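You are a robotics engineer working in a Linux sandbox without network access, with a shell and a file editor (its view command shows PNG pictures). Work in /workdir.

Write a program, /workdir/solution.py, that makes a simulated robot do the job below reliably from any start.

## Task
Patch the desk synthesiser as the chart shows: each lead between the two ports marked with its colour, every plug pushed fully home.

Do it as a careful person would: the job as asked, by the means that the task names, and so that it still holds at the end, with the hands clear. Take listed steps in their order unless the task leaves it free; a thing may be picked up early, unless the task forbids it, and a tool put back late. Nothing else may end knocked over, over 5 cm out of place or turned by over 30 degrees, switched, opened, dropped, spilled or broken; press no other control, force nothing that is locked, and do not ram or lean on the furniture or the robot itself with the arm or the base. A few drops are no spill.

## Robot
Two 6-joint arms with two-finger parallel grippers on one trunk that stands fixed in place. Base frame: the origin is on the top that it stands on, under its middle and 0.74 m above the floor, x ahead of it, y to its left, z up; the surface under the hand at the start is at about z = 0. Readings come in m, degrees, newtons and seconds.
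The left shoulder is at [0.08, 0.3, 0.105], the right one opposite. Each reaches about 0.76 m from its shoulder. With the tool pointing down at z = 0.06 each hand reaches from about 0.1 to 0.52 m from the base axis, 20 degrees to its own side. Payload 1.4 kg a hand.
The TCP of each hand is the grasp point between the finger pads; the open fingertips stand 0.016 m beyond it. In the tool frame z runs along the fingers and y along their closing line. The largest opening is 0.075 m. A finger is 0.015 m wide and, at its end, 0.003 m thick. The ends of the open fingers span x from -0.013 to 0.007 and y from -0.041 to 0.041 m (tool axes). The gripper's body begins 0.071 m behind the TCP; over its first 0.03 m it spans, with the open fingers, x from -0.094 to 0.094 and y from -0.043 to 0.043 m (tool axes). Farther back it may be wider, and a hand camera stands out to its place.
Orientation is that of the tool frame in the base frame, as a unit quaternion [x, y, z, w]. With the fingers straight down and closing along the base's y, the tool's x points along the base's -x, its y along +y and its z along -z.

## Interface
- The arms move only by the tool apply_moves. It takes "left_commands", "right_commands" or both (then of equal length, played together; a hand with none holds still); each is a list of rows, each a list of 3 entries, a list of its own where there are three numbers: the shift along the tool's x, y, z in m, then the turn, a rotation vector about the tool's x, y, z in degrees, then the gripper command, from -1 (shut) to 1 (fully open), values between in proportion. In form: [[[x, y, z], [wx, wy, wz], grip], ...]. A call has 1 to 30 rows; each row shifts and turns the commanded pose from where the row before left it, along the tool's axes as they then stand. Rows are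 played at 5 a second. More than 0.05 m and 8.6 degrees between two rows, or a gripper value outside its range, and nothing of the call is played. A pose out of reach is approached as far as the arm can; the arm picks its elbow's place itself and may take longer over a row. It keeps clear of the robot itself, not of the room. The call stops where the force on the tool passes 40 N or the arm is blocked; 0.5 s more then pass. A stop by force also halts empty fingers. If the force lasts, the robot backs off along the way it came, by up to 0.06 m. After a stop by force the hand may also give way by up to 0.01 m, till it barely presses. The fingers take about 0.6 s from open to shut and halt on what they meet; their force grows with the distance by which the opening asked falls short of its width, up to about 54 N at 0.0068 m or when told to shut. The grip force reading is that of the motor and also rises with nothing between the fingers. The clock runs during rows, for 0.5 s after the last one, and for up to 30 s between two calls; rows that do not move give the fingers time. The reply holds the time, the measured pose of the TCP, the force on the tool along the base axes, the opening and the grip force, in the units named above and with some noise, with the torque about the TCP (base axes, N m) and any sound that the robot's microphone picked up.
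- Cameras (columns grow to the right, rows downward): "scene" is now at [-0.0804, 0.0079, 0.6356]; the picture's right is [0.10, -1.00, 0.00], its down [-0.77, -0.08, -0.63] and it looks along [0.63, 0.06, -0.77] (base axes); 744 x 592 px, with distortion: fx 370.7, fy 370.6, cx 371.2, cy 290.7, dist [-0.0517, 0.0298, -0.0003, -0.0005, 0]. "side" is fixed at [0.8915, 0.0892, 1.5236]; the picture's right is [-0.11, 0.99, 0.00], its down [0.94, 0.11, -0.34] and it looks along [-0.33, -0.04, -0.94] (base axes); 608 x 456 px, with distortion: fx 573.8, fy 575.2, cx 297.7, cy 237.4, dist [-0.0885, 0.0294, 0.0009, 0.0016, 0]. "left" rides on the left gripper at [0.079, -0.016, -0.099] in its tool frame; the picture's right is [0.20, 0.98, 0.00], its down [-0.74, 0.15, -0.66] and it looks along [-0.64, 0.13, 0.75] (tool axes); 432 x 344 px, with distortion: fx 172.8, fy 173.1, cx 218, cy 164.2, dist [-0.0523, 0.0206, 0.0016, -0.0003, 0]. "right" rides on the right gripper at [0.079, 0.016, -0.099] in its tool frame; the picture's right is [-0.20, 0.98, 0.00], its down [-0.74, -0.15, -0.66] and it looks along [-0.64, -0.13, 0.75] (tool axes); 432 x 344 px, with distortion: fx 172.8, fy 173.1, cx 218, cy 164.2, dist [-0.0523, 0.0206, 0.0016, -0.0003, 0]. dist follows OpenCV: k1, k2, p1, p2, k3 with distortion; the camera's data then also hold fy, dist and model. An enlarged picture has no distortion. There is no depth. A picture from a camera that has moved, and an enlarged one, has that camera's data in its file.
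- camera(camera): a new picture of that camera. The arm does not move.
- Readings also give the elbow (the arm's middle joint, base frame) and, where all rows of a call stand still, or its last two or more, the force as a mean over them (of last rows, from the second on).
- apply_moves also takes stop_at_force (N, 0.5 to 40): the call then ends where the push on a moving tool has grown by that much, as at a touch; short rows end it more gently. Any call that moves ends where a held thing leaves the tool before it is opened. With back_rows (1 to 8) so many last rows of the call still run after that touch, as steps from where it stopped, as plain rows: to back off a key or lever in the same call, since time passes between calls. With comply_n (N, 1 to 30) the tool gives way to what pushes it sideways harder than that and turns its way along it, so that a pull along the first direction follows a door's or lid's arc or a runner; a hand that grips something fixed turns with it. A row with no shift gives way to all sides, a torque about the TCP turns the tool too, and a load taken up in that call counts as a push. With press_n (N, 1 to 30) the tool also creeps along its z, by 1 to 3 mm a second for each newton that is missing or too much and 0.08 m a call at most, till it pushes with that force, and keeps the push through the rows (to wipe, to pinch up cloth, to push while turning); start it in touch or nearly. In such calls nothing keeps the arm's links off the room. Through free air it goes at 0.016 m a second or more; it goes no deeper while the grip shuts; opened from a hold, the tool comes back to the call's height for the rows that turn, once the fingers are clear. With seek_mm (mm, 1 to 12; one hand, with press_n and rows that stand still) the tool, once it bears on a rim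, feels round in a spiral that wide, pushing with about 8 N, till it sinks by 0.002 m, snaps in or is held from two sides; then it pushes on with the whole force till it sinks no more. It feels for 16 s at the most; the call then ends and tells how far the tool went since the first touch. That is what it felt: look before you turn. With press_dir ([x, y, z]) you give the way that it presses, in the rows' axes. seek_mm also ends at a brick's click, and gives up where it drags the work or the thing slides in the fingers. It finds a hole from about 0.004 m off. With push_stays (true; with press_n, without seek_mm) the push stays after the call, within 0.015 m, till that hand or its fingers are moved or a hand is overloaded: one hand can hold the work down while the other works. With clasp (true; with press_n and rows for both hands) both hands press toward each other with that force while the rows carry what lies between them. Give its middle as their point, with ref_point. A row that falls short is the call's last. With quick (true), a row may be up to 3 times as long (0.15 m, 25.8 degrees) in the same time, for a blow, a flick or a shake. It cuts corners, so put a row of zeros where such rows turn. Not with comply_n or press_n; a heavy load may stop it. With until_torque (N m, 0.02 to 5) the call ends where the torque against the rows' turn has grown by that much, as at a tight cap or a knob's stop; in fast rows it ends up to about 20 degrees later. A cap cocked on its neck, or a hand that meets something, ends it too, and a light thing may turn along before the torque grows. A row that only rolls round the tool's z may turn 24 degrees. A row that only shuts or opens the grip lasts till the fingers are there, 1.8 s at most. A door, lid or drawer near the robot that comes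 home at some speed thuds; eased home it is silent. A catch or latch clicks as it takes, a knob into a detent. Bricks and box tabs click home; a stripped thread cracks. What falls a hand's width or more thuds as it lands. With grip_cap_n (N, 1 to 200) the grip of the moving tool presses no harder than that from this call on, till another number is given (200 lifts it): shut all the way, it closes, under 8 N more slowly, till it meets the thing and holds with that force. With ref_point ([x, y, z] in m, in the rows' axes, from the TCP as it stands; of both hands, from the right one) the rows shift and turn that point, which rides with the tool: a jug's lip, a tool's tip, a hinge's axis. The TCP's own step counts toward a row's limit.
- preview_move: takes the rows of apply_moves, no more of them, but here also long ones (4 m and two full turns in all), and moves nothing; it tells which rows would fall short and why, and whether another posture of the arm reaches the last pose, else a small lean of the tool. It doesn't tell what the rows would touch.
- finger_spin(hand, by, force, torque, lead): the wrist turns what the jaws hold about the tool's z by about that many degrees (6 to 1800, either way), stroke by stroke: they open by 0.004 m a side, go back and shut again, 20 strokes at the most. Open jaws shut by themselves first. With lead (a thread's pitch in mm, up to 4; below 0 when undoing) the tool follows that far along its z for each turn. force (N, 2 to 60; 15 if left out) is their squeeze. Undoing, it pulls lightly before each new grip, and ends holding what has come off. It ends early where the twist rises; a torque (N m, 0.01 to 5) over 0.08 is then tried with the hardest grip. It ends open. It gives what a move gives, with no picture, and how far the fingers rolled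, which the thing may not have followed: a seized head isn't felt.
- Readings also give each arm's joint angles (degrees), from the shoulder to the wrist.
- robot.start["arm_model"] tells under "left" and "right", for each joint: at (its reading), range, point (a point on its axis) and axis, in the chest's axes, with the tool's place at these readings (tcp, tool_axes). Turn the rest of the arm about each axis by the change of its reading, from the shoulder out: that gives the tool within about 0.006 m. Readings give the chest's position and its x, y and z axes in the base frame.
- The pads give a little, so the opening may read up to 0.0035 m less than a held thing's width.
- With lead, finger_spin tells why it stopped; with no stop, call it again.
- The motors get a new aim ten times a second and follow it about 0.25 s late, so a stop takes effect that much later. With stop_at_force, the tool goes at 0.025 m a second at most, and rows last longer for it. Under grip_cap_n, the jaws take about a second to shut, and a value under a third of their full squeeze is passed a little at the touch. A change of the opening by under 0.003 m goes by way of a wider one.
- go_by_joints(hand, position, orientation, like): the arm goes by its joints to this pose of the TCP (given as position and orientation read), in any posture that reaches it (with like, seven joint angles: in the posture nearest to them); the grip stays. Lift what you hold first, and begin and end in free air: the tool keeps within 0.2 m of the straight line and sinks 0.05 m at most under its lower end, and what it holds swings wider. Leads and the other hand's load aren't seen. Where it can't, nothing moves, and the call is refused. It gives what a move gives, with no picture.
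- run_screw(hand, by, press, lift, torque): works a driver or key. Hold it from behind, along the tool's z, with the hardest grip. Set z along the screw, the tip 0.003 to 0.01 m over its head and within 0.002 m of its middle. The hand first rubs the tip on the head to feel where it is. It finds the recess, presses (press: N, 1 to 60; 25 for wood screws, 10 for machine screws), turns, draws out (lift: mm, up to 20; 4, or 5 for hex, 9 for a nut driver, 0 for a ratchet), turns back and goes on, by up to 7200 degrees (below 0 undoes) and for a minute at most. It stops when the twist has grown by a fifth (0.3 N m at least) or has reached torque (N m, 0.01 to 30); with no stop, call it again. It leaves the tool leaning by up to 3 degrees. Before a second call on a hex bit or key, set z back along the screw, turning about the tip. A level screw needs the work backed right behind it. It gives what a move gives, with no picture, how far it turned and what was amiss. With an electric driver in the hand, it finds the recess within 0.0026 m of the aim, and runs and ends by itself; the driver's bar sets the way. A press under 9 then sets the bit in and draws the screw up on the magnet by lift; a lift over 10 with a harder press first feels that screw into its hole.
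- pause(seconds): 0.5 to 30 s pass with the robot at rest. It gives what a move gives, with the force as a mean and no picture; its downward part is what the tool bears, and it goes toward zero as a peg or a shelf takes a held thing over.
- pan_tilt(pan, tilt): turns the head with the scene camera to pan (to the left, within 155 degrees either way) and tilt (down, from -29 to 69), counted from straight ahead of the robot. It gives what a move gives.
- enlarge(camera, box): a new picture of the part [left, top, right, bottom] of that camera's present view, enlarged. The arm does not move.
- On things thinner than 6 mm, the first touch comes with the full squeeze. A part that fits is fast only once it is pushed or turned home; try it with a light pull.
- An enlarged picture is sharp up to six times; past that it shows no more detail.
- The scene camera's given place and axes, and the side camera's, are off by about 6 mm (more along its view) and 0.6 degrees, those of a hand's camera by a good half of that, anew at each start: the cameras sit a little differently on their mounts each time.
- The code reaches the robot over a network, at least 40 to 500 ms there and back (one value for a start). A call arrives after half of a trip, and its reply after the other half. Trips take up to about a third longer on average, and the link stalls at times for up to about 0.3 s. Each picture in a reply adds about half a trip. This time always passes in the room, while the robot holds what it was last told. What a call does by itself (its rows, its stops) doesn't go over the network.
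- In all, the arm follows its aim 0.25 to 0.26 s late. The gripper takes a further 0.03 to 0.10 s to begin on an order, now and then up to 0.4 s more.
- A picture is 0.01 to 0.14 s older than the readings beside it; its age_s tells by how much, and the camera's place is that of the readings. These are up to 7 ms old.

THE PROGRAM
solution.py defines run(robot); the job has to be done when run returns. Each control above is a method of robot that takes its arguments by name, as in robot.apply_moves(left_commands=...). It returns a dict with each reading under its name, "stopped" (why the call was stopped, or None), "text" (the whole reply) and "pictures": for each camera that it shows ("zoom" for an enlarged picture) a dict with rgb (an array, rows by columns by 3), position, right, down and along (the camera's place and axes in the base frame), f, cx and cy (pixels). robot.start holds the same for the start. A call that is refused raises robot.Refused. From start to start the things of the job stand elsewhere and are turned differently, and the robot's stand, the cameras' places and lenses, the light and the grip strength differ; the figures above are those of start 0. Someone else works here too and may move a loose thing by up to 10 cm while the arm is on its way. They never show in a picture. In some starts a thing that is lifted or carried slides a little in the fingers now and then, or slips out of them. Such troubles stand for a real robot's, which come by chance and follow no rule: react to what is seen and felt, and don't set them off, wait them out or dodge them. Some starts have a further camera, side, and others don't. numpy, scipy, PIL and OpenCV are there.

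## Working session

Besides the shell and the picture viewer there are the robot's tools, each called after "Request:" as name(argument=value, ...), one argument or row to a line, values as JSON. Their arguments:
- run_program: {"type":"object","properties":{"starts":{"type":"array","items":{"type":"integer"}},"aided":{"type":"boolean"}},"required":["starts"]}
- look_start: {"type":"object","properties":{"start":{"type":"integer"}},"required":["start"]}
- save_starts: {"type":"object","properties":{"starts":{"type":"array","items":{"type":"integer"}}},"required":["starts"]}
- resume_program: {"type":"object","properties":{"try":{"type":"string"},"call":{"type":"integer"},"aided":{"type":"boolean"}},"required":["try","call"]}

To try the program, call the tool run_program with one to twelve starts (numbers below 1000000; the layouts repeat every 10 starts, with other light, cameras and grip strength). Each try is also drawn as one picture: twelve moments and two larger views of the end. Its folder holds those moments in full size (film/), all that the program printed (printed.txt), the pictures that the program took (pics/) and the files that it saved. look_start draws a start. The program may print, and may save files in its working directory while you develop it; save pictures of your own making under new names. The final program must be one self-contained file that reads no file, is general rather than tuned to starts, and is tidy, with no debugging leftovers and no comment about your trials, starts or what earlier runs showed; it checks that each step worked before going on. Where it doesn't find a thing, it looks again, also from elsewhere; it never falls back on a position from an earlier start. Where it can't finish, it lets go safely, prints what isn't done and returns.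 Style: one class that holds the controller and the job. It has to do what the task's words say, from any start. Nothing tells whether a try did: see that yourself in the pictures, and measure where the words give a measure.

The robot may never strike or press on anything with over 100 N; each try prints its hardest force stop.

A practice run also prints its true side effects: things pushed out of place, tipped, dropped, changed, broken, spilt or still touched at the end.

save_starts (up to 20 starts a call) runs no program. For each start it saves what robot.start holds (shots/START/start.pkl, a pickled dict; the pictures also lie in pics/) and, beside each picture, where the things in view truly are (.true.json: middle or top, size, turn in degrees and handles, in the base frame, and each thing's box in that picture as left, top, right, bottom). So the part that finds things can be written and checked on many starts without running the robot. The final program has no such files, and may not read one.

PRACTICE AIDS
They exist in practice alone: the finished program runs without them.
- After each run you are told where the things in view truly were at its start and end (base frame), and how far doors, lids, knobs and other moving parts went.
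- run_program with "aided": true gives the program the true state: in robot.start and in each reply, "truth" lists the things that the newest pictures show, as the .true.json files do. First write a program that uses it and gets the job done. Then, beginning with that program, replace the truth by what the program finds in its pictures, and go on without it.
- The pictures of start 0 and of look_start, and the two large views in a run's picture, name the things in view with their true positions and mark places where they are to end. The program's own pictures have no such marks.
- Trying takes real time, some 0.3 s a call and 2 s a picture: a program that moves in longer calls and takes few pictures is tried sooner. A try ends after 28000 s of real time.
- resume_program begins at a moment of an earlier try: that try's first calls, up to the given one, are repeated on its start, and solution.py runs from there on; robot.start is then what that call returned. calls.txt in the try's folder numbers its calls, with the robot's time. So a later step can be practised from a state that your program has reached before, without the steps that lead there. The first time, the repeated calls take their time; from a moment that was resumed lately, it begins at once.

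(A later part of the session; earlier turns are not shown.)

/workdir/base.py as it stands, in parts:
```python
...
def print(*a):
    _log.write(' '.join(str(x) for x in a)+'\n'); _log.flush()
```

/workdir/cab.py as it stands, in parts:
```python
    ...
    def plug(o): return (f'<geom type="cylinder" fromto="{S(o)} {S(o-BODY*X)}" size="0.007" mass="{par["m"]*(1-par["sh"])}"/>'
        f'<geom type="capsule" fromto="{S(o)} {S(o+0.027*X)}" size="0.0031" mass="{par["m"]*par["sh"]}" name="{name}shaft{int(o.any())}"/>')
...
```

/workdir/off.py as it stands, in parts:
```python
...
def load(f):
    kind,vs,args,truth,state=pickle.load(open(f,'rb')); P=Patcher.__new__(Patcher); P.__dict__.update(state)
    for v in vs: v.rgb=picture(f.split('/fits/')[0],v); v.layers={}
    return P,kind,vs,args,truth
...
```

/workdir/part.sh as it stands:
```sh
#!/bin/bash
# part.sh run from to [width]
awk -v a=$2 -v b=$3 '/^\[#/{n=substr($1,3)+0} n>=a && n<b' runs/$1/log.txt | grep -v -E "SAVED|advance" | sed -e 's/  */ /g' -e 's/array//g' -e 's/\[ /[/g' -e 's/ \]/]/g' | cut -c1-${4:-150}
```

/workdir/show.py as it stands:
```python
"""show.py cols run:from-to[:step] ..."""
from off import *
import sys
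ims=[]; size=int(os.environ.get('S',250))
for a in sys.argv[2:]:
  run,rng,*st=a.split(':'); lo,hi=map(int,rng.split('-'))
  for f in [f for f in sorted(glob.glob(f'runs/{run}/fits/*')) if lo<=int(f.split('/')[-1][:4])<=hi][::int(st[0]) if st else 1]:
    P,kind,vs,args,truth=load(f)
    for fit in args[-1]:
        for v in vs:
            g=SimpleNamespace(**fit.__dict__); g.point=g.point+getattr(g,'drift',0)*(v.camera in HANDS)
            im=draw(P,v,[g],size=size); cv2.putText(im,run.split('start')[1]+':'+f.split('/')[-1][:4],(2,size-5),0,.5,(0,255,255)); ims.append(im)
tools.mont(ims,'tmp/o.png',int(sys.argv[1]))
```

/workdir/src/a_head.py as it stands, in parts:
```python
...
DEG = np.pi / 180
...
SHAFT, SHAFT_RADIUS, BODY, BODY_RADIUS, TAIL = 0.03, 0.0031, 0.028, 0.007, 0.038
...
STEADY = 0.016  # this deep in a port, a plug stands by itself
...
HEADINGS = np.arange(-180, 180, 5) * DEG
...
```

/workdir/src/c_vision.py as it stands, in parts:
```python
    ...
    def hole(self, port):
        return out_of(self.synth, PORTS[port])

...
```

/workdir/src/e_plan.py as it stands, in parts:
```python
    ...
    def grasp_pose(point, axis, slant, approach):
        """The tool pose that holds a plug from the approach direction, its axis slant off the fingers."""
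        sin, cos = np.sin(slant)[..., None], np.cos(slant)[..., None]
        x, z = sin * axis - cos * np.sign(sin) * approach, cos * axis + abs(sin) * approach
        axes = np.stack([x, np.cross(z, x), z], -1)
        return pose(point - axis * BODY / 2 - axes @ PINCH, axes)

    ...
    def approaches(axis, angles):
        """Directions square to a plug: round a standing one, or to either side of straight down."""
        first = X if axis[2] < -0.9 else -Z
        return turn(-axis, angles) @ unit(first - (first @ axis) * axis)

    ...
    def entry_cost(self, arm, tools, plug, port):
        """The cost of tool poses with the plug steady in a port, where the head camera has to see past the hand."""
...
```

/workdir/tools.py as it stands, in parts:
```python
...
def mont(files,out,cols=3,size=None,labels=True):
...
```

View /workdir/tmp/o.png

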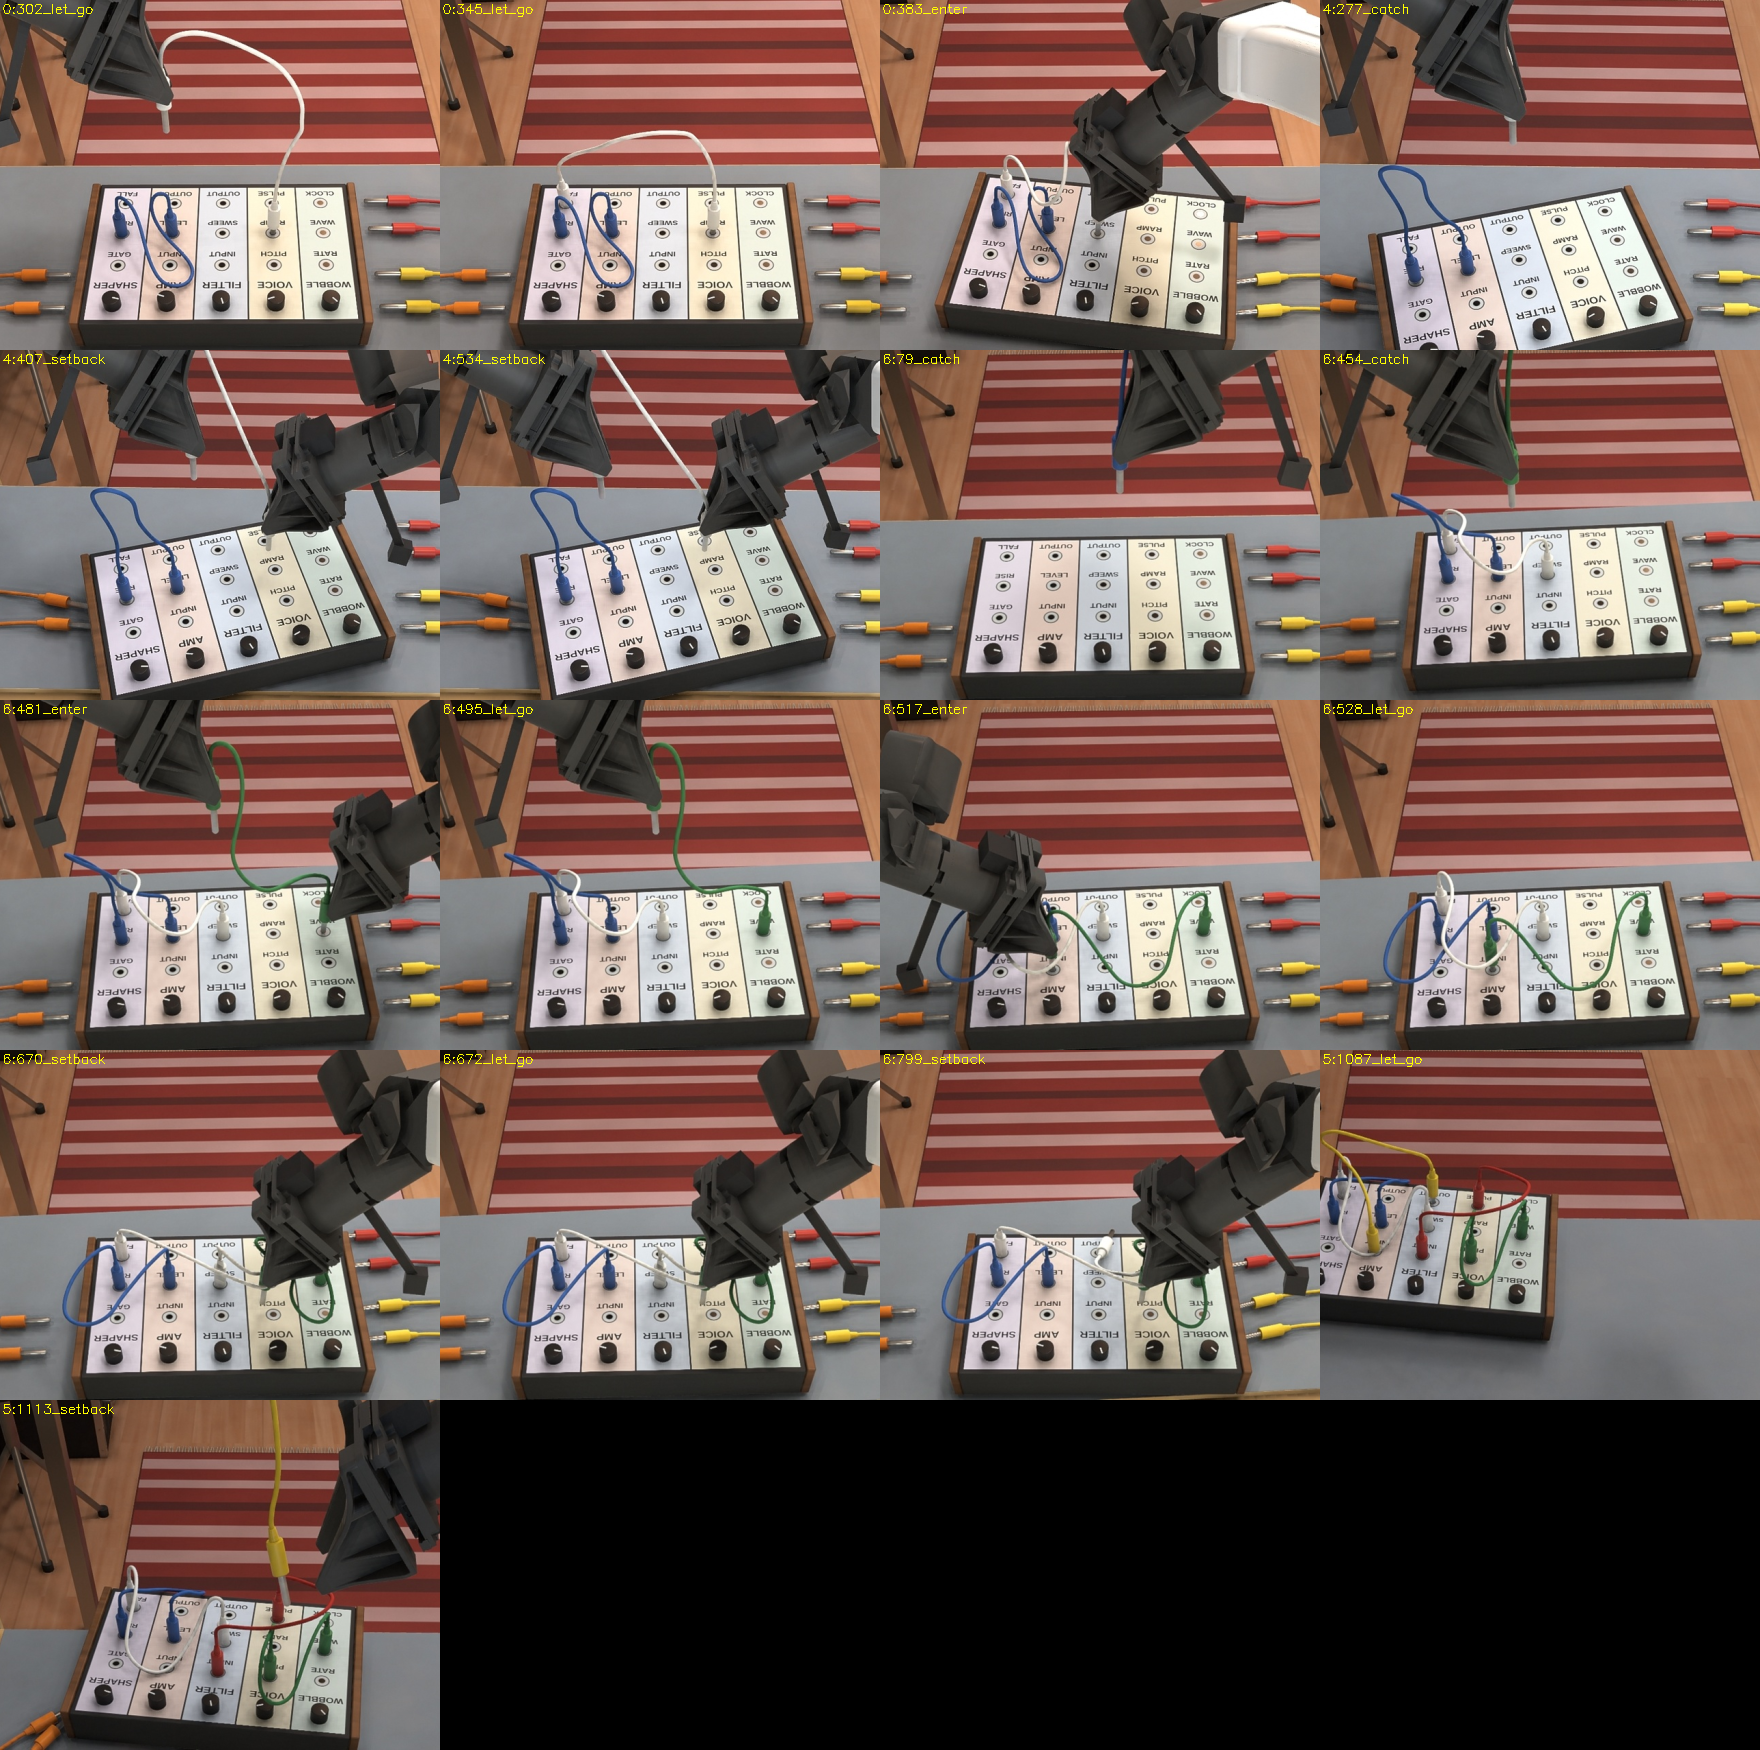

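```bash
cd /workdir && S=300 python3 show.py 6 028_start2:845-960:3 028_start5:840-860:2 028_start9:524-600:3 028_start2:985-1040:3 028_start4:290-400:4 028_start9:1000-1050:3 && python3 -c "
import cv2; print(cv2.imread('tmp/o.png').shape)"; python3 - <<'E'
import pickle,glob
for s in range(10):
    f=sorted(glob.glob(f'/workdir/runs/028_start{s}/fits/*'))[-1]
    kind,vs,args,truth,state=pickle.load(open(f,'rb'))
    print(s,[(t['name'][:3],t['centre'][:2],t['top_z']) for t in truth if 'lead' in t['name'] and 0.05<t['top_z']<0.3])
E
```

```text
(1800, 1800, 3)
0 [('gre', [0.453, -0.073], 0.125), ('red', [0.474, -0.004], 0.14), ('yel', [0.428, -0.022], 0.148), ('blu', [0.429, 0.061], 0.115), ('whi', [0.449, 0.028], 0.13), ('ora', [0.472, -0.015], 0.166)]
1 [('gre', [0.458, -0.037], 0.123), ('blu', [0.507, 0.117], 0.113), ('whi', [0.441, 0.094], 0.115)]
2 [('gre', [0.454, -0.031], 0.167), ('red', [0.481, 0.004], 0.142), ('blu', [0.413, 0.143], 0.125), ('whi', [0.435, 0.091], 0.118)]
3 [('gre', [0.38, -0.075], 0.115), ('red', [0.486, -0.014], 0.121), ('yel', [0.468, 0.081], 0.199), ('blu', [0.501, 0.097], 0.113), ('whi', [0.43, 0.079], 0.118), ('ora', [0.436, 0.011], 0.141)]
4 [('blu', [0.374, 0.135], 0.236)]
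5 [('gre', [0.466, -0.033], 0.142), ('red', [0.51, -0.026], 0.162), ('blu', [0.598, 0.1], 0.113), ('whi', [0.539, 0.106], 0.118)]
6 [('gre', [0.389, -0.112], 0.148), ('blu', [0.392, 0.088], 0.128), ('whi', [0.431, -0.016], 0.115)]
7 [('blu', [0.403, 0.094], 0.116)]
8 [('blu', [0.449, 0.121], 0.225)]
9 [('gre', [0.415, -0.072], 0.154), ('red', [0.479, 0.04], 0.122), ('yel', [0.487, 0.089], 0.153), ('blu', [0.412, 0.112], 0.116), ('whi', [0.429, 0.089], 0.115)]
```

View /workdir/tmp/o.png

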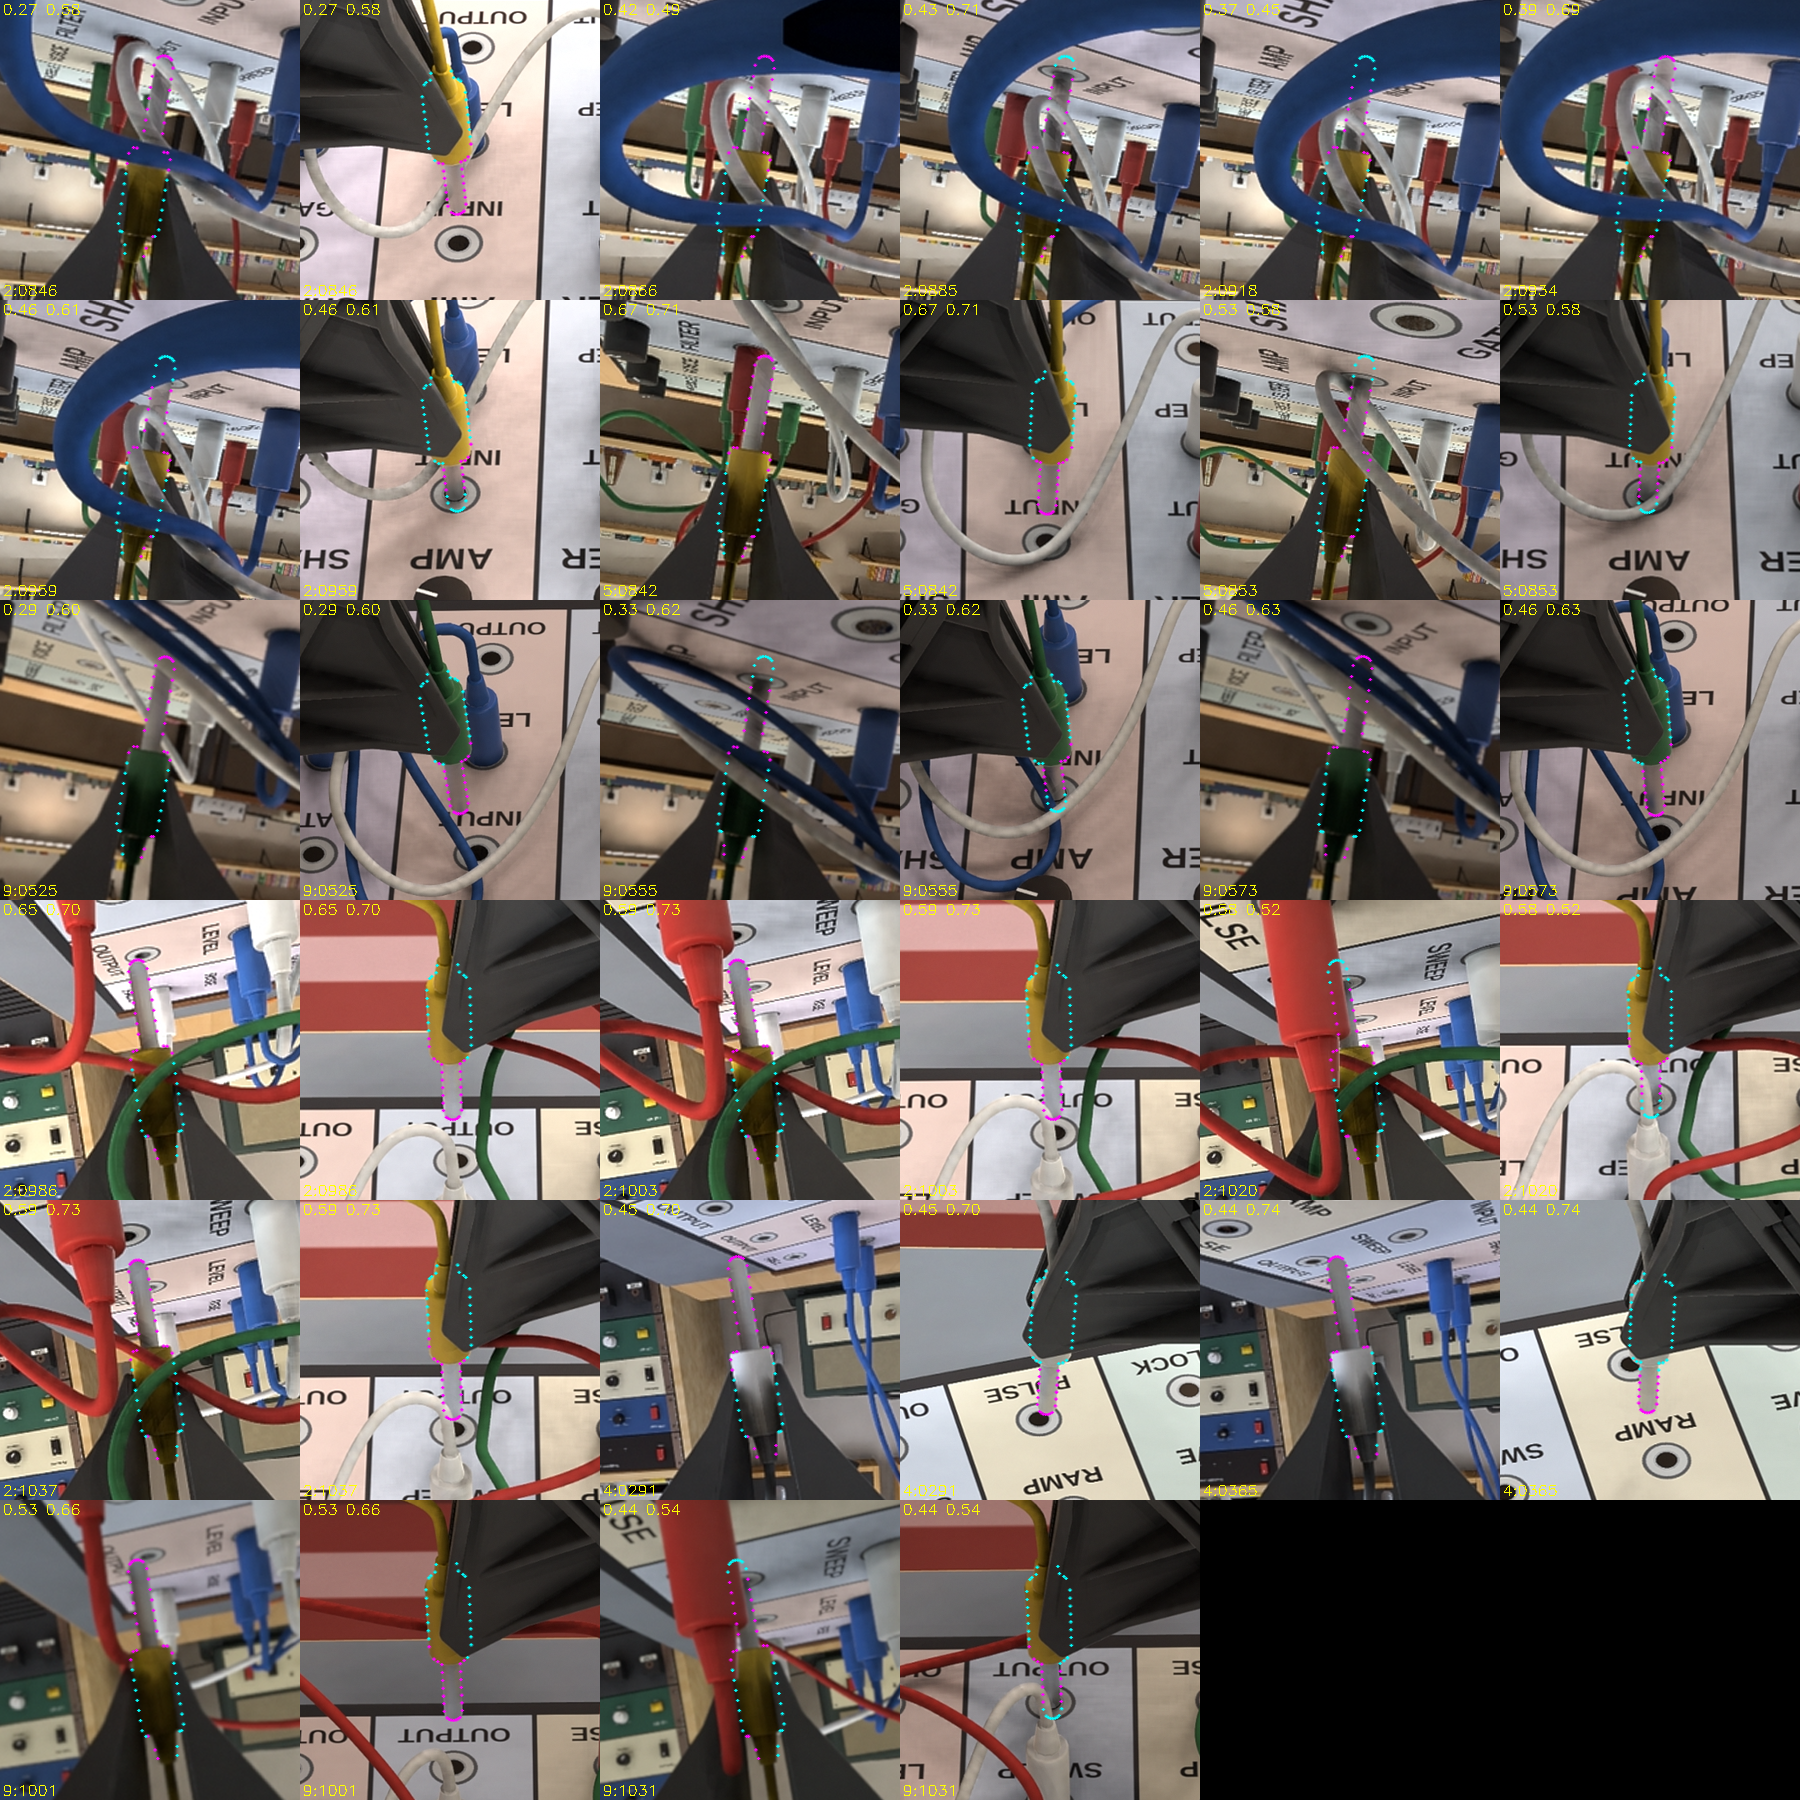

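```bash
cd /workdir && cat h10.py; cat > h12.py <<'E'
from off import *
import sys
for run in sys.argv[1:]:
    P=state(f'runs/{run}/state_prep.pkl'); plug=P.plugs[0]
    print(run,P.synth[:3,3])
    for arm in P.arms.values():
        for port in range(15):
            row=[]
            for s in (10,15,20,25,30,35,40,48,56,62):
                hs=-arm.side*HEADINGS[HEADINGS>0]
                tools=P.grasp_pose(P.hole(port)+(SHAFT-STEADY)*Z,-Z,np.array([[s*DEG]]),P.approaches(-Z,hs))
                plug.goal=port
                c=P.entry_cost(arm,tools,plug,port)[0]
                row.append('%3.1f@%3d'%(c.min(),abs(hs[c.argmin()]/DEG)) if np.isfinite(c.min()) else '   -   ')
            print(arm.hand[0],'%2d'%port,' '.join(row))
E
python3 h12.py 028_start2 028_start5
```

```text
from off import *
import sys
for run in sys.argv[1:]:
    P=state(f'runs/{run}/state_prep.pkl'); print(run); t0=time.time()
    for colour in P.lead_order():
        ends=[p for p in P.plugs if p.colour==colour]; ends[0].goal,ends[1].goal=sorted(P.wanted[colour]); line='  %-7s'%colour
        for plug,hand in zip(ends,('right','left')):
            arm=P.arms[hand]; onward=P.next_ports(plug); line+=' | %s%-2d'%(hand[0],plug.goal)
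            for sl in (48,53,59,65):
                ax=turn(Y,sl*DEG)@Z; arm.held=plug; arm.grasp=SimpleNamespace(point=PINCH+ax*BODY/2,axis=ax)
                c={port:onward[port]+P.entry_cost(arm,P.upright(arm,P.hole(port)-STEADY*Z,HEADINGS),plug,port).min() for port in onward}
                b=min(c,key=c.get); line+=' %2d:%4.1f'%(b,c[b]); arm.held=None
        for p in ends: p.port,p.point,p.axis,p.home=p.goal,P.hole(p.goal),-Z,True
        print(line)
028_start2 [0.4454 0.0067 0.055 ]
l  0    -       -       -       -       -       -       -       -       -       -   
l  1    -       -       -       -       -       -       -       -       -       -   
l  2    -       -       -       -       -       -       -       -       -       -   
l  3    -       -       -       -       -       -       -    2.8@ 59    -       -   
l  4    -       -       -       -       -       -       -       -       -       -   
l  5    -       -       -       -       -       -       -       -       -       -   
l  6    -       -       -       -       -    0.0@ 85 0.0@ 90 0.6@ 55 4.2@ 55    -   
l  7    -       -       -       -       -    0.8@ 65 0.0@ 85 0.6@ 75    -       -   
l  8    -       -       -       -       -       -    0.3@ 70 0.6@ 75    -       -   
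l  9    -       -    0.7@ 55 0.1@ 70 0.0@ 80 0.0@ 80 0.0@ 80 0.0@ 80 0.0@ 80 0.0@ 80
l 10    -       -    3.9@ 50 0.4@ 59 0.1@ 70 0.0@ 80 0.0@ 80 0.0@ 80 0.0@ 80 0.0@ 80
l 11    -       -       -    1.9@ 50 0.6@ 55 0.2@ 65 0.1@ 75 0.0@ 80 0.0@ 85 0.0@ 85
l 12    -    1.9@ 45 0.4@ 55 0.1@ 65 0.0@ 75 0.0@ 75 0.0@ 75 0.0@ 75 0.0@ 75 0.0@ 75
l 13    -       -    1.1@ 40 0.3@ 55 0.1@ 65 0.0@ 75 0.0@ 75 0.0@ 75 0.0@ 75 0.0@ 75
l 14    -       -       -    0.8@ 45 0.2@ 59 0.1@ 65 0.0@ 75 0.0@ 75 0.0@ 75 0.0@ 75
r  0    -    2.2@ 45 0.5@ 55 0.0@ 70 0.0@ 80 0.0@ 80 0.0@ 80 0.0@ 80 0.0@ 80 0.0@ 80
r  1    -       -    1.3@ 45 0.3@ 59 0.1@ 70 0.0@ 80 0.0@ 80 0.0@ 80 0.0@ 80 0.0@ 80
r  2    -       -       -    1.1@ 45 0.4@ 59 0.1@ 70 0.0@ 75 0.0@ 80 0.0@ 80 0.0@ 80
r  3    -       -    1.0@ 55 0.1@ 70 0.0@ 80 0.0@ 85 0.0@ 85 0.0@ 85 0.0@ 85 0.0@ 85
r  4    -       -       -    0.6@ 59 0.2@ 70 0.0@ 80 0.0@ 85 0.0@ 85 0.0@ 85 0.0@ 85
r  5    -       -       -       -    1.3@ 50 0.5@ 59 0.2@ 70 0.0@ 80 0.0@ 85 0.0@ 85
r  6    -       -    4.4@ 55 0.5@ 65 0.1@ 80 0.0@ 90 0.0@ 90 0.7@ 55 4.2@ 55    -   
r  7    -       -       -    2.7@ 55 1.0@ 59 0.3@ 75 0.1@ 80 0.6@ 75    -       -   
r  8    -       -       -       -       -    1.8@ 55 0.7@ 59 0.6@ 75    -       -   
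r  9    -       -       -       -       -    0.5@ 70 0.1@ 85 0.4@ 95    -       -   
r 10    -       -       -       -       -       -    0.7@ 70 0.6@ 85    -       -   
r 11    -       -       -       -       -       -       -    1.2@ 65    -       -   
r 12    -       -       -       -       -       -       -       -       -       -   
r 13    -       -       -       -       -       -       -       -       -       -   
r 14    -       -       -       -       -       -       -       -       -       -   
028_start5 [ 0.4617 -0.0888  0.055 ]
l  0    -       -       -       -       -       -       -    3.1@ 90    -       -   
l  1    -       -       -       -       -       -       -       -       -       -   
l  2    -       -       -       -       -       -       -       -       -       -   
l  3    -       -       -       -       -    2.3@ 70 1.0@ 75 0.6@ 90    -       -   
l  4    -       -       -       -       -       -       -    1.1@ 75    -       -   
l  5    -       -       -       -       -       -       -    3.4@ 70    -       -   
l  6    -       -       -    2.6@ 65 0.9@ 75 0.3@ 85 0.1@ 90 1.1@100    -       -   
l  7    -       -       -       -       -    1.4@ 65 0.5@ 75 0.8@ 75    -       -   
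l  8    -       -       -       -       -       -    2.5@ 65 1.0@ 70    -       -   
l  9    -       -    1.3@ 59 0.2@ 80 0.0@ 90 0.0@ 95 0.0@ 95 0.0@ 95 0.0@ 95 0.0@ 95
l 10    -       -       -    1.9@ 59 0.7@ 70 0.2@ 80 0.0@ 85 0.0@ 95 0.0@ 95 0.0@ 95
l 11    -       -       -       -       -    1.3@ 59 0.5@ 65 0.1@ 80 0.0@ 90 0.0@ 90
l 12    -    2.0@ 55 0.3@ 70 0.0@ 80 0.0@ 85 0.0@ 85 0.0@ 85 0.0@ 85 0.0@ 85 0.0@ 85
l 13    -       -    1.3@ 55 0.3@ 70 0.0@ 80 0.0@ 85 0.0@ 85 0.0@ 85 0.0@ 85 0.0@ 85
l 14    -       -       -    2.5@ 55 0.9@ 59 0.3@ 70 0.1@ 75 0.0@ 85 0.0@ 90 0.0@ 90
r  0    -    2.7@ 35 0.7@ 40 0.2@ 50 0.0@ 59 0.0@ 65 0.0@ 65 0.0@ 65 0.0@ 65 0.0@ 65
r  1    -       -    1.6@ 35 0.4@ 45 0.1@ 55 0.0@ 65 0.0@ 65 0.0@ 70 0.0@ 70 0.0@ 70
r  2    -       -       -    1.1@ 35 0.4@ 45 0.1@ 55 0.0@ 65 0.0@ 70 0.0@ 70 0.0@ 70
r  3    -       -       -       -    0.1@ 59 0.0@ 75 0.0@ 75 0.0@ 75 0.0@ 75 0.0@ 80
r  4    -       -       -       -       -    0.0@ 70 0.0@ 75 0.0@ 75 0.0@ 80 0.0@ 80
r  5    -       -       -       -       -    1.0@ 59 0.1@ 70 0.0@ 75 0.0@ 80 0.0@ 80
r  6    -       -       -       -       -       -    0.6@ 45 0.5@ 55 0.7@ 45 1.2@ 45
r  7    -       -       -       -       -       -       -       -       -       -   
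r  8    -       -       -       -       -       -       -       -       -       -   
r  9    -       -       -       -       -       -       -       -    2.0@ 50 4.2@ 50
r 10    -       -       -       -       -       -       -       -       -       -   
r 11    -       -       -       -       -       -       -       -       -       -   
r 12    -       -       -       -       -       -       -       -       -       -   
r 13    -       -       -       -       -       -       -       -       -       -   
r 14    -       -       -       -       -       -       -       -       -       -   
```

```bash
cd /workdir && for s in 0 1 2 3 9; do echo s$s; grep -E "bear [0-9]+ -[3-9]|bear [0-9]+ -[12][0-9]|pop|thud" runs/028_start$s/log.txt | sed -e 's/  */ /g' -e 's/ F .*//' -e 's/bear//' -e 's/tip//' | tr '\n' ';' | cut -c1-1100; echo; done; ./part.sh 028_start6 454 482 170 | head -20; sed -n 357,368p runs/028_start0/calls.txt | cut -c1-250
```

```text
s0
  161 -3  [407.5 -40.7 -13. ];  162 -5  [408.1 -40.8 -10.9];  163 -7  [408.8 -41.1 -4. ];  164 -9  [434.8 -65.9 45.5];  357 -3  [458.1 -37.8 -13.3];  358 -5  [459.3 -38.8 -10.2];  359 -7  [474.7 -27.7 16.3];  626 -3  [422.3 43.9 -15.8];  627 -5  [422.2 44.5 -15.1];  628 -7  [422.9 44.6 -10.1];  629 -9  [447.9 71.7 48.4];

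s1
  161 -3  [387.7 -19.5 -16. ];  162 -5  [387.9 -19.5 -13.1];  163 -7  [398. -31.6 12.9];  399 -3  [388.4 -19.6 -15.4];  400 -5  [388.3 -20.1 -14.3];  401 -7  [388.5 -20.9 -2.8];  402 -9  [414.9 -43.8 47.6];  600 -3  [387.3 100. -15.6];  601 -5  [387.2 99.7 -12.7];  602 -7  [387.9 99.5 -5.1];  603 -9  [414.4 84.6 33.5];

s2
  200 -3  [444.9 -49. -14.3];  201 -5  [444.9 -48.5 -12.4];  202 -7  [445.3 -48.3 0.6];  375 -3  [445.4 -49.7 -28.1];  376 -5  [445. -48.1 -24.3];  377 -7  [451. -42. -5.];  378 -9  [458.1 -31.8 29.6];  584 -3  [395.5 68.5 -12.6];  585 -5  [396.8 68.5 -11.1];  586 -7  [396.6 69. 1.5];  587 -9  [418.1 93.7 52.7];  760 -3  [397.9 62.4 -14.7];  761 -5  [398.5 62.5 -13.8];  762 -7  [399.5 63.6 -9.5];  763 -9  [420.8 50.3 22.4];  1144 -3  [398.5 64.2 -24.1];  1145 -5  [398.9 63.9 -23. ];  1146 -7  [399. 62.9 -22.7];  1147 -9  [398.9 62.5 -22.1];  1148 -11  [399.9 62.7 -20.5];  1149 -13  [399.7 61.8 -16.6];  1150 -15  [454.4 27.4 84.5];

s3
  177 -3  [406.4 -44.1 -18.7];  178 -5  [408. -43.1 -17. ];  179 -7  [408.2 -43.2 -13.3];  180 -9  [424.1 -67. 25.6];  391 -3  [455.6 -40.4 -13.4];  392 -5  [456.6 -41.2 -10.7];  393 -7  [480. -26. 31.9];  610 -3  [407.7 74.4 -16. ];  611 -5  [407.3 73.6 -14. ];  612 -7  [407.8 73.6 -10.2];  613 -9  [433.4 56.9 27.4];  810 -3  [407.9 74. -15.5];  811 -5  [407.9 73.5 -13.6];  812 -7  [408.9 73.7 -9.9];  813 -9  [433. 58.5 24.3];

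s9
  176 -3  [414.2 -49.2 -14.8];  177 -5  [414.6 -48.9 -11.2];  178 -7  [425.1 -60.7 15.6];  395 -3  [463. -49. -14.2];  396 -5  [463. -48.2 -11.1];  397 -7  [474.3 -41.7 10.5];  697 -3  [413. 70.6 -14. ];  698 -5  [414.5 69.7 -11.4];  699 -7  [415. 70.1 -3.1];  700 -9  [438.8 95. 52.1];

[#456 t661 r1283] line_up
[#456 t661 r1283] hover right [0.3995 -0.07 0.2161]
[#457 t666 r1296] hover right [0.4575 -0.0953 0.055]
[#458 t668 r1301] hover left [0.4574 0.013 0.0654]
[#459 t669 r1305] insert right
 fit [460] c [0.4557 -0.0906 0.2387] ax [0.04 0. -1.] tilt 2 dr [-0. -0. -0.] sc 0.53 0.58 [([0.448, -0.094, 0.239], 2)]
 held [-7.6 0. 18.] slant 49.4 skew -0.7 True q [15. 20. 45. 87. 43. -53.]
[#461 t669 r1308] enter right 1
 reg 467 22 [0.6 -0.6 0.5]
 fit [467, 468] c [0.4755 -0.1006 0.1139] ax [0.01 0. -1.] tilt 0 dr [-0.1 -0. -0.] sc 0.67 0.75 [([0.469, -0.101, 0.114], 0)]
 held [-6.1 0.2 15.5] slant 48.6 skew -0.6 ('miss', ([-2.6, -0.7, 24.9])) True q [13. 21. 72. 62. 43. -55.]
 steer 469 [3. 1. -16.8] moved [3.1 0.6 -17.2] lag [-0.4 1. -0.4 -0. 0.2 0.] F [1.2, 0.8, 1.5]
 reg 470 21 [0.9 -0.6 0.4]
 fit [470, 471] c [0.4786 -0.1 0.0966] ax [0. -0. -1.] tilt 0 dr [0.1 0. 0.2] sc 0.73 0.74 [([0.472, -0.101, 0.097], 0)]
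 held [-6.3 0.2 15.4] slant 48.9 skew -0.6 ('miss', ([0.3, -0.4, 7.6])) True q [13. 22. 74. 59. 44. -56.]
 steer 472 [-0.3 0.5 -2.5] moved [-0.6 0.8 -3.7] lag [-0.5 1. -0.7 0.3 0.1 0.] F [0.9, -0.7, 1.7]
 steer 473 [0.3 -0.3 -0.8] moved [0.2 -0.4 -0.1] lag [-0.4 1.1 -0.7 0.3 0. -0.1] F [-0.7, -0.3, 0.9]
 steer 474 [0.1 0.1 -1.7] moved [1.1 0.5 -0.1] lag [-0.4 1.1 -0.5 0.3 -0.1 -0.1] F [0.2, -0.7, 1.6]
 steer 475 [-1. -0.4 -1.6] moved [-1.6 -0.4 -2.8] lag [-0.4 0.9 -0.4 0. -0.2 -0.] F [-1.5, -0.3, 0.8]
 steer 476 [0.6 0. -1.8] moved [1. 0.7 -2.2] lag [-0.5 0.5 0.2 -0.4 -0. -0.2] F [5.3, -0.3, 2.5]
357 622.8 s apply_moves
358 624.3 s apply_moves
359 625.9 s apply_moves
360 628.7 s apply_moves
361 629.0 s enlarge
362 629.4 s enlarge
363 634.0 s apply_moves
364 634.3 s enlarge
365 634.8 s enlarge
366 636.3 s enlarge
367 639.8 s apply_moves
368 640.1 s enlarge
```

```bash
cd /workdir && ls runs/028_start0/pics | sed -n 1,12p; ls runs/028_start0/pics | wc -l; cat runs/028_start0/pics/$(ls runs/028_start0/pics | grep zoom.json | sed -n 100p); grep -c -E "enlarge|camera" runs/028_start0/calls.txt; cat tools.py; ./part.sh 028_start6 377 456 150 | grep -v -E "steer|plan|reg" | head -50
```

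```text
000_left.json
000_left.png
000_right.json
000_right.png
000_scene.json
000_scene.png
000_side.json
000_side.png
002_scene.json
002_scene.png
003_zoom.json
003_zoom.png
804
{"position": [0.3944, 0.2628, 0.1265], "right": [0.8933, 0.3817, -0.2374], "down": [0.1857, 0.1675, 0.9682], "along": [0.4093, -0.909, 0.0787], "f": 284.8, "cx": 197.9, "cy": 277.4, "age_s": 0.045}398
import cv2,numpy as np,sys
def mont(files,out,cols=3,size=None,labels=True):
    ims=[cv2.imread(f) if isinstance(f,str) else f for f in files]
    if size is None: size=(max(i.shape[1] for i in ims),max(i.shape[0] for i in ims))
    T=[]
    for k,i in enumerate(ims):
        s=min(size[0]/i.shape[1],size[1]/i.shape[0])
        j=cv2.resize(i,(int(i.shape[1]*s),int(i.shape[0]*s)),interpolation=cv2.INTER_AREA if s<1 else cv2.INTER_CUBIC)
        c=np.zeros((size[1],size[0],3),np.uint8); c[:j.shape[0],:j.shape[1]]=j
        if labels and isinstance(files[k],str): cv2.putText(c,files[k].split('/')[-1],(3,14),0,0.5,(0,255,255),1)
        T.append(c)
    while len(T)%cols: T.append(np.zeros_like(T[0]))
    cv2.imwrite(out,np.vstack([np.hstack(T[i:i+cols]) for i in range(0,len(T),cols)]))
if __name__=='__main__':
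    mont(sys.argv[4:],sys.argv[1],int(sys.argv[2]),tuple(map(int,sys.argv[3].split('x'))))
[#377 t545 r956] enter right 7
 fit [381, 382] c [0.4539 0.023 0.1107] ax [0.01 -0.02 -1.] tilt 1 dr [0.5 0.1 0.5] sc 0.37 0.75 [([0.45, 0.022, 0.112], 2)]
 held [-1.7 -0.2 9.2] slant 40.3 skew 0.4 ('miss', ([-1.3, 1.5, 21.7])) True q [34. 31. 55. 63. 26. -38.]
 fit [384, 385] c [0.4572 0.0209 0.0972] ax [-0.01 -0.01 -1.] tilt 1 dr [0.3 0.1 0.3] sc 0.48 0.70 [([0.453, 0.02, 0.098], 1)]
 held [-1.7 -0.7 9.2] slant 40.0 skew 1.2 ('miss', ([1.5, -0.1, 8.2])) True q [33. 31. 58. 60. 27. -38.]
 dip True
 fit [390, 391] c [0.4548 0.0215 0.0792] ax [-0.02 -0.05 -1.] tilt 3 dr [0.3 -0.1 0.1] sc 0.39 0.68 [([0.45, 0.02, 0.08], 2)]
 held [-2. -0.7 9.8] slant 42.6 skew 1.8 ('miss', ([-1.2, -0.9, -9.7])) True q [33. 30. 63. 55. 26. -38.]
[#392 t559 r1005] push right [0.4553 0.0213 0.0571]
 bear 393 1 tip [453.7 20.8 -9.5] F [1.1, 1.1, 2.7]
 bear 394 2 tip [453.7 21. -10.7] F [4.0, 1.9, 5.1]
 bear 395 3.5 tip [453.2 20.8 -11.9] F [0.4, 0.4, 6.1]
 bear 396 5 tip [452.8 21.2 -14.7] F [-3.7, -0.8, 3.1]
 bear 397 7 tip [453.1 20.4 -18.1] F [1.2, 1.2, 6.8]
 bear 398 9 tip [453.4 19.6 -19.1] F [0.6, 0.9, 10.7]
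 bear 399 11 tip [453.3 17.9 -19.7] F [-3.0, -0.8, 10.8]
 bear 400 13 tip [452.3 17.9 -20.6] F [-2.7, -1.6, 12.4]
 bear 401 15 tip [450.9 19. -21.5] F [-0.5, -1.1, 15.8]
 bear 402 17 tip [451.8 17.2 -22.4] F [0.0, -0.3, 17.7]
 bear 403 19 tip [449.8 16.2 -26.5] F [-0.2, 0.3, 19.8]
 TEXT 404 ['heard: snap']
 bear 404 22 tip [448.1 17.1 -37.1] F [2.4, 0.4, 20.8]
 bear 405 0 tip [453.6 21.2 -29.2] F [-2.7, -0.5, 0.2]
[#405 t580 r1071] let_go right
 fingers 406 (np.float64(0.024),) 0.0239 0.1
 travel 409 right [0. -12. 82. 70. 0. 0.] span 0.000 open 0.0239
 gauge 411 white 7 True h -0.5 sc 0.48 [([0.451, 0.02, 0.059], 1)]
[#412 t592 r1091] survey green
 ray 416 green c [0.4101 -0.4669 0.007] ax [0.9 0.43 -0.] tilt 90 dr [0. -0. 0.] sc 0.45 0.66 [([0.397, -0.467, 0.007], 90)]
 ray 417 green c [0.3892 -0.4238 0.007] ax [0.9 0.43 -0.] tilt 90 dr [-0. 0. 0.] sc 0.46 0.72 [([0.377, -0.423, 0.007], 90)]
[#417 t592 r1100] take green@[0.4137 -0.4652 0.007] ax [0.9 0.43 -0.] port None
 travel 418 right [-50. 12. 111. 45. 38. 110.] span 0.000 open 0.0263
 refit [419, 420] c [0.4104 -0.4676 0.007] ax [0.89 0.45 -0.] tilt 90 dr [-1.8 0.5 -1.9] sc 0.58 0.71 [([0.397, -0.467, 0.007], 90)]
 fingers 426 (0,) 0.0121 60.4
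[#427 t610 r1128] hang right [0.4 0.0106 0.25]
[#431 t630 r1180] catch left green@[0.3929 -0.4221 0.007] ax [0.9 0.43 -0.] port None [0.4 0.0106 0.25]
 travel 432 left [-17. 14. 53. 87. -53. 64.] span 0.000 open 0.0445
 hanging [434, 435] c [0.3932 0.0468 0.2503] ax [0.03 0.05 -1.] tilt 3 dr [1.4 -2.8 0.3] sc 0.53 0.69 [([0.39, 0.05, 0.25], 4)] off [-8. 22. -2.]
 hanging [437, 438] c [0.4089 0.0308 0.2473] ax [0.07 -0. -1.] tilt 4 dr [0.1 0.9 1.8] sc 0.66 0.73 [([0.402, 0.03, 0.249], 3)] off [11. 39. 1.]
 hanging [441, 442] c [0.4024 0.0357 0.2463] ax [0.04 0.01 -1.] tilt 3 dr [2.5 2. 2.4] sc 0.65 0.67 [([0.401, 0.036, 0.249], 3)] off [-4. -8. -0.]
 hanging [446, 447] c [0.3997 0.0418 0.2484] ax [0.04 0.01 -1.] tilt 3 dr [1.5 -1.3 1.1] sc 0.60 0.71 [([0.397, 0.042, 0.249], 3)] off [-3. -7. 4.]
 hanging [451, 452] c [0.3991 0.0416 0.2488] ax [0.05 0.01 -1.] tilt 3 dr [0.9 -1.3 1.1] sc 0.51 0.71 [([0.396, 0.041, 0.25], 3)] off [-1. -1. -1.]
 fingers 453 (0,) 0.0127 60.0
 fit [455] c [0.3997 0.0379 0.25] ax [-0. 0.06 -1.] tilt 3 dr [0. 0.1 0.] sc 0.33 0.73 [([0.396, 0.042, 0.25], 2)]
 held [-2.1 0. 13.9] slant 57.5 skew -0.4 True q [-22. 23. 39. 95. -49. 58.]
```

```bash
cd /workdir && cat > pc.py <<'E'
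"""pc.py cols WxH run:call,call,... or run:from-to : the program's own pictures by call number"""
import sys,glob,tools,cv2,re
cols,size=sys.argv[1:3]; size=tuple(map(int,size.split('x'))); ims=[]
for a in sys.argv[3:]:
    run,keys=a.split(':')
    calls=[int(l.split()[0]) for l in open(f'runs/{run}/calls.txt') if 'enlarge' in l]
    fs=sorted(glob.glob(f'runs/{run}/pics/*zoom.png'),key=lambda f:int(f.split('/')[-1].split('_')[0]))
    m=dict(zip(calls[::-1],fs[::-1]))
    for k in keys.split(','):
        lo,hi=(map(int,k.split('-')) if '-' in k else (int(k),int(k)))
        for c in range(lo,hi+1):
            if c in m:
                im=cv2.resize(cv2.imread(m[c]),size,interpolation=3); cv2.putText(im,run.split('start')[-1]+':%d'%c,(2,13),0,.5,(0,255,255)); ims.append(im)
tools.mont(ims,'tmp/o.png',int(cols))
E
python3 pc.py 5 350x280 028_start6:410,412,414,435,454 028_start0:347,350,361,364,365 028_start5:1059,1064,1087
```

```text
(no output)
```

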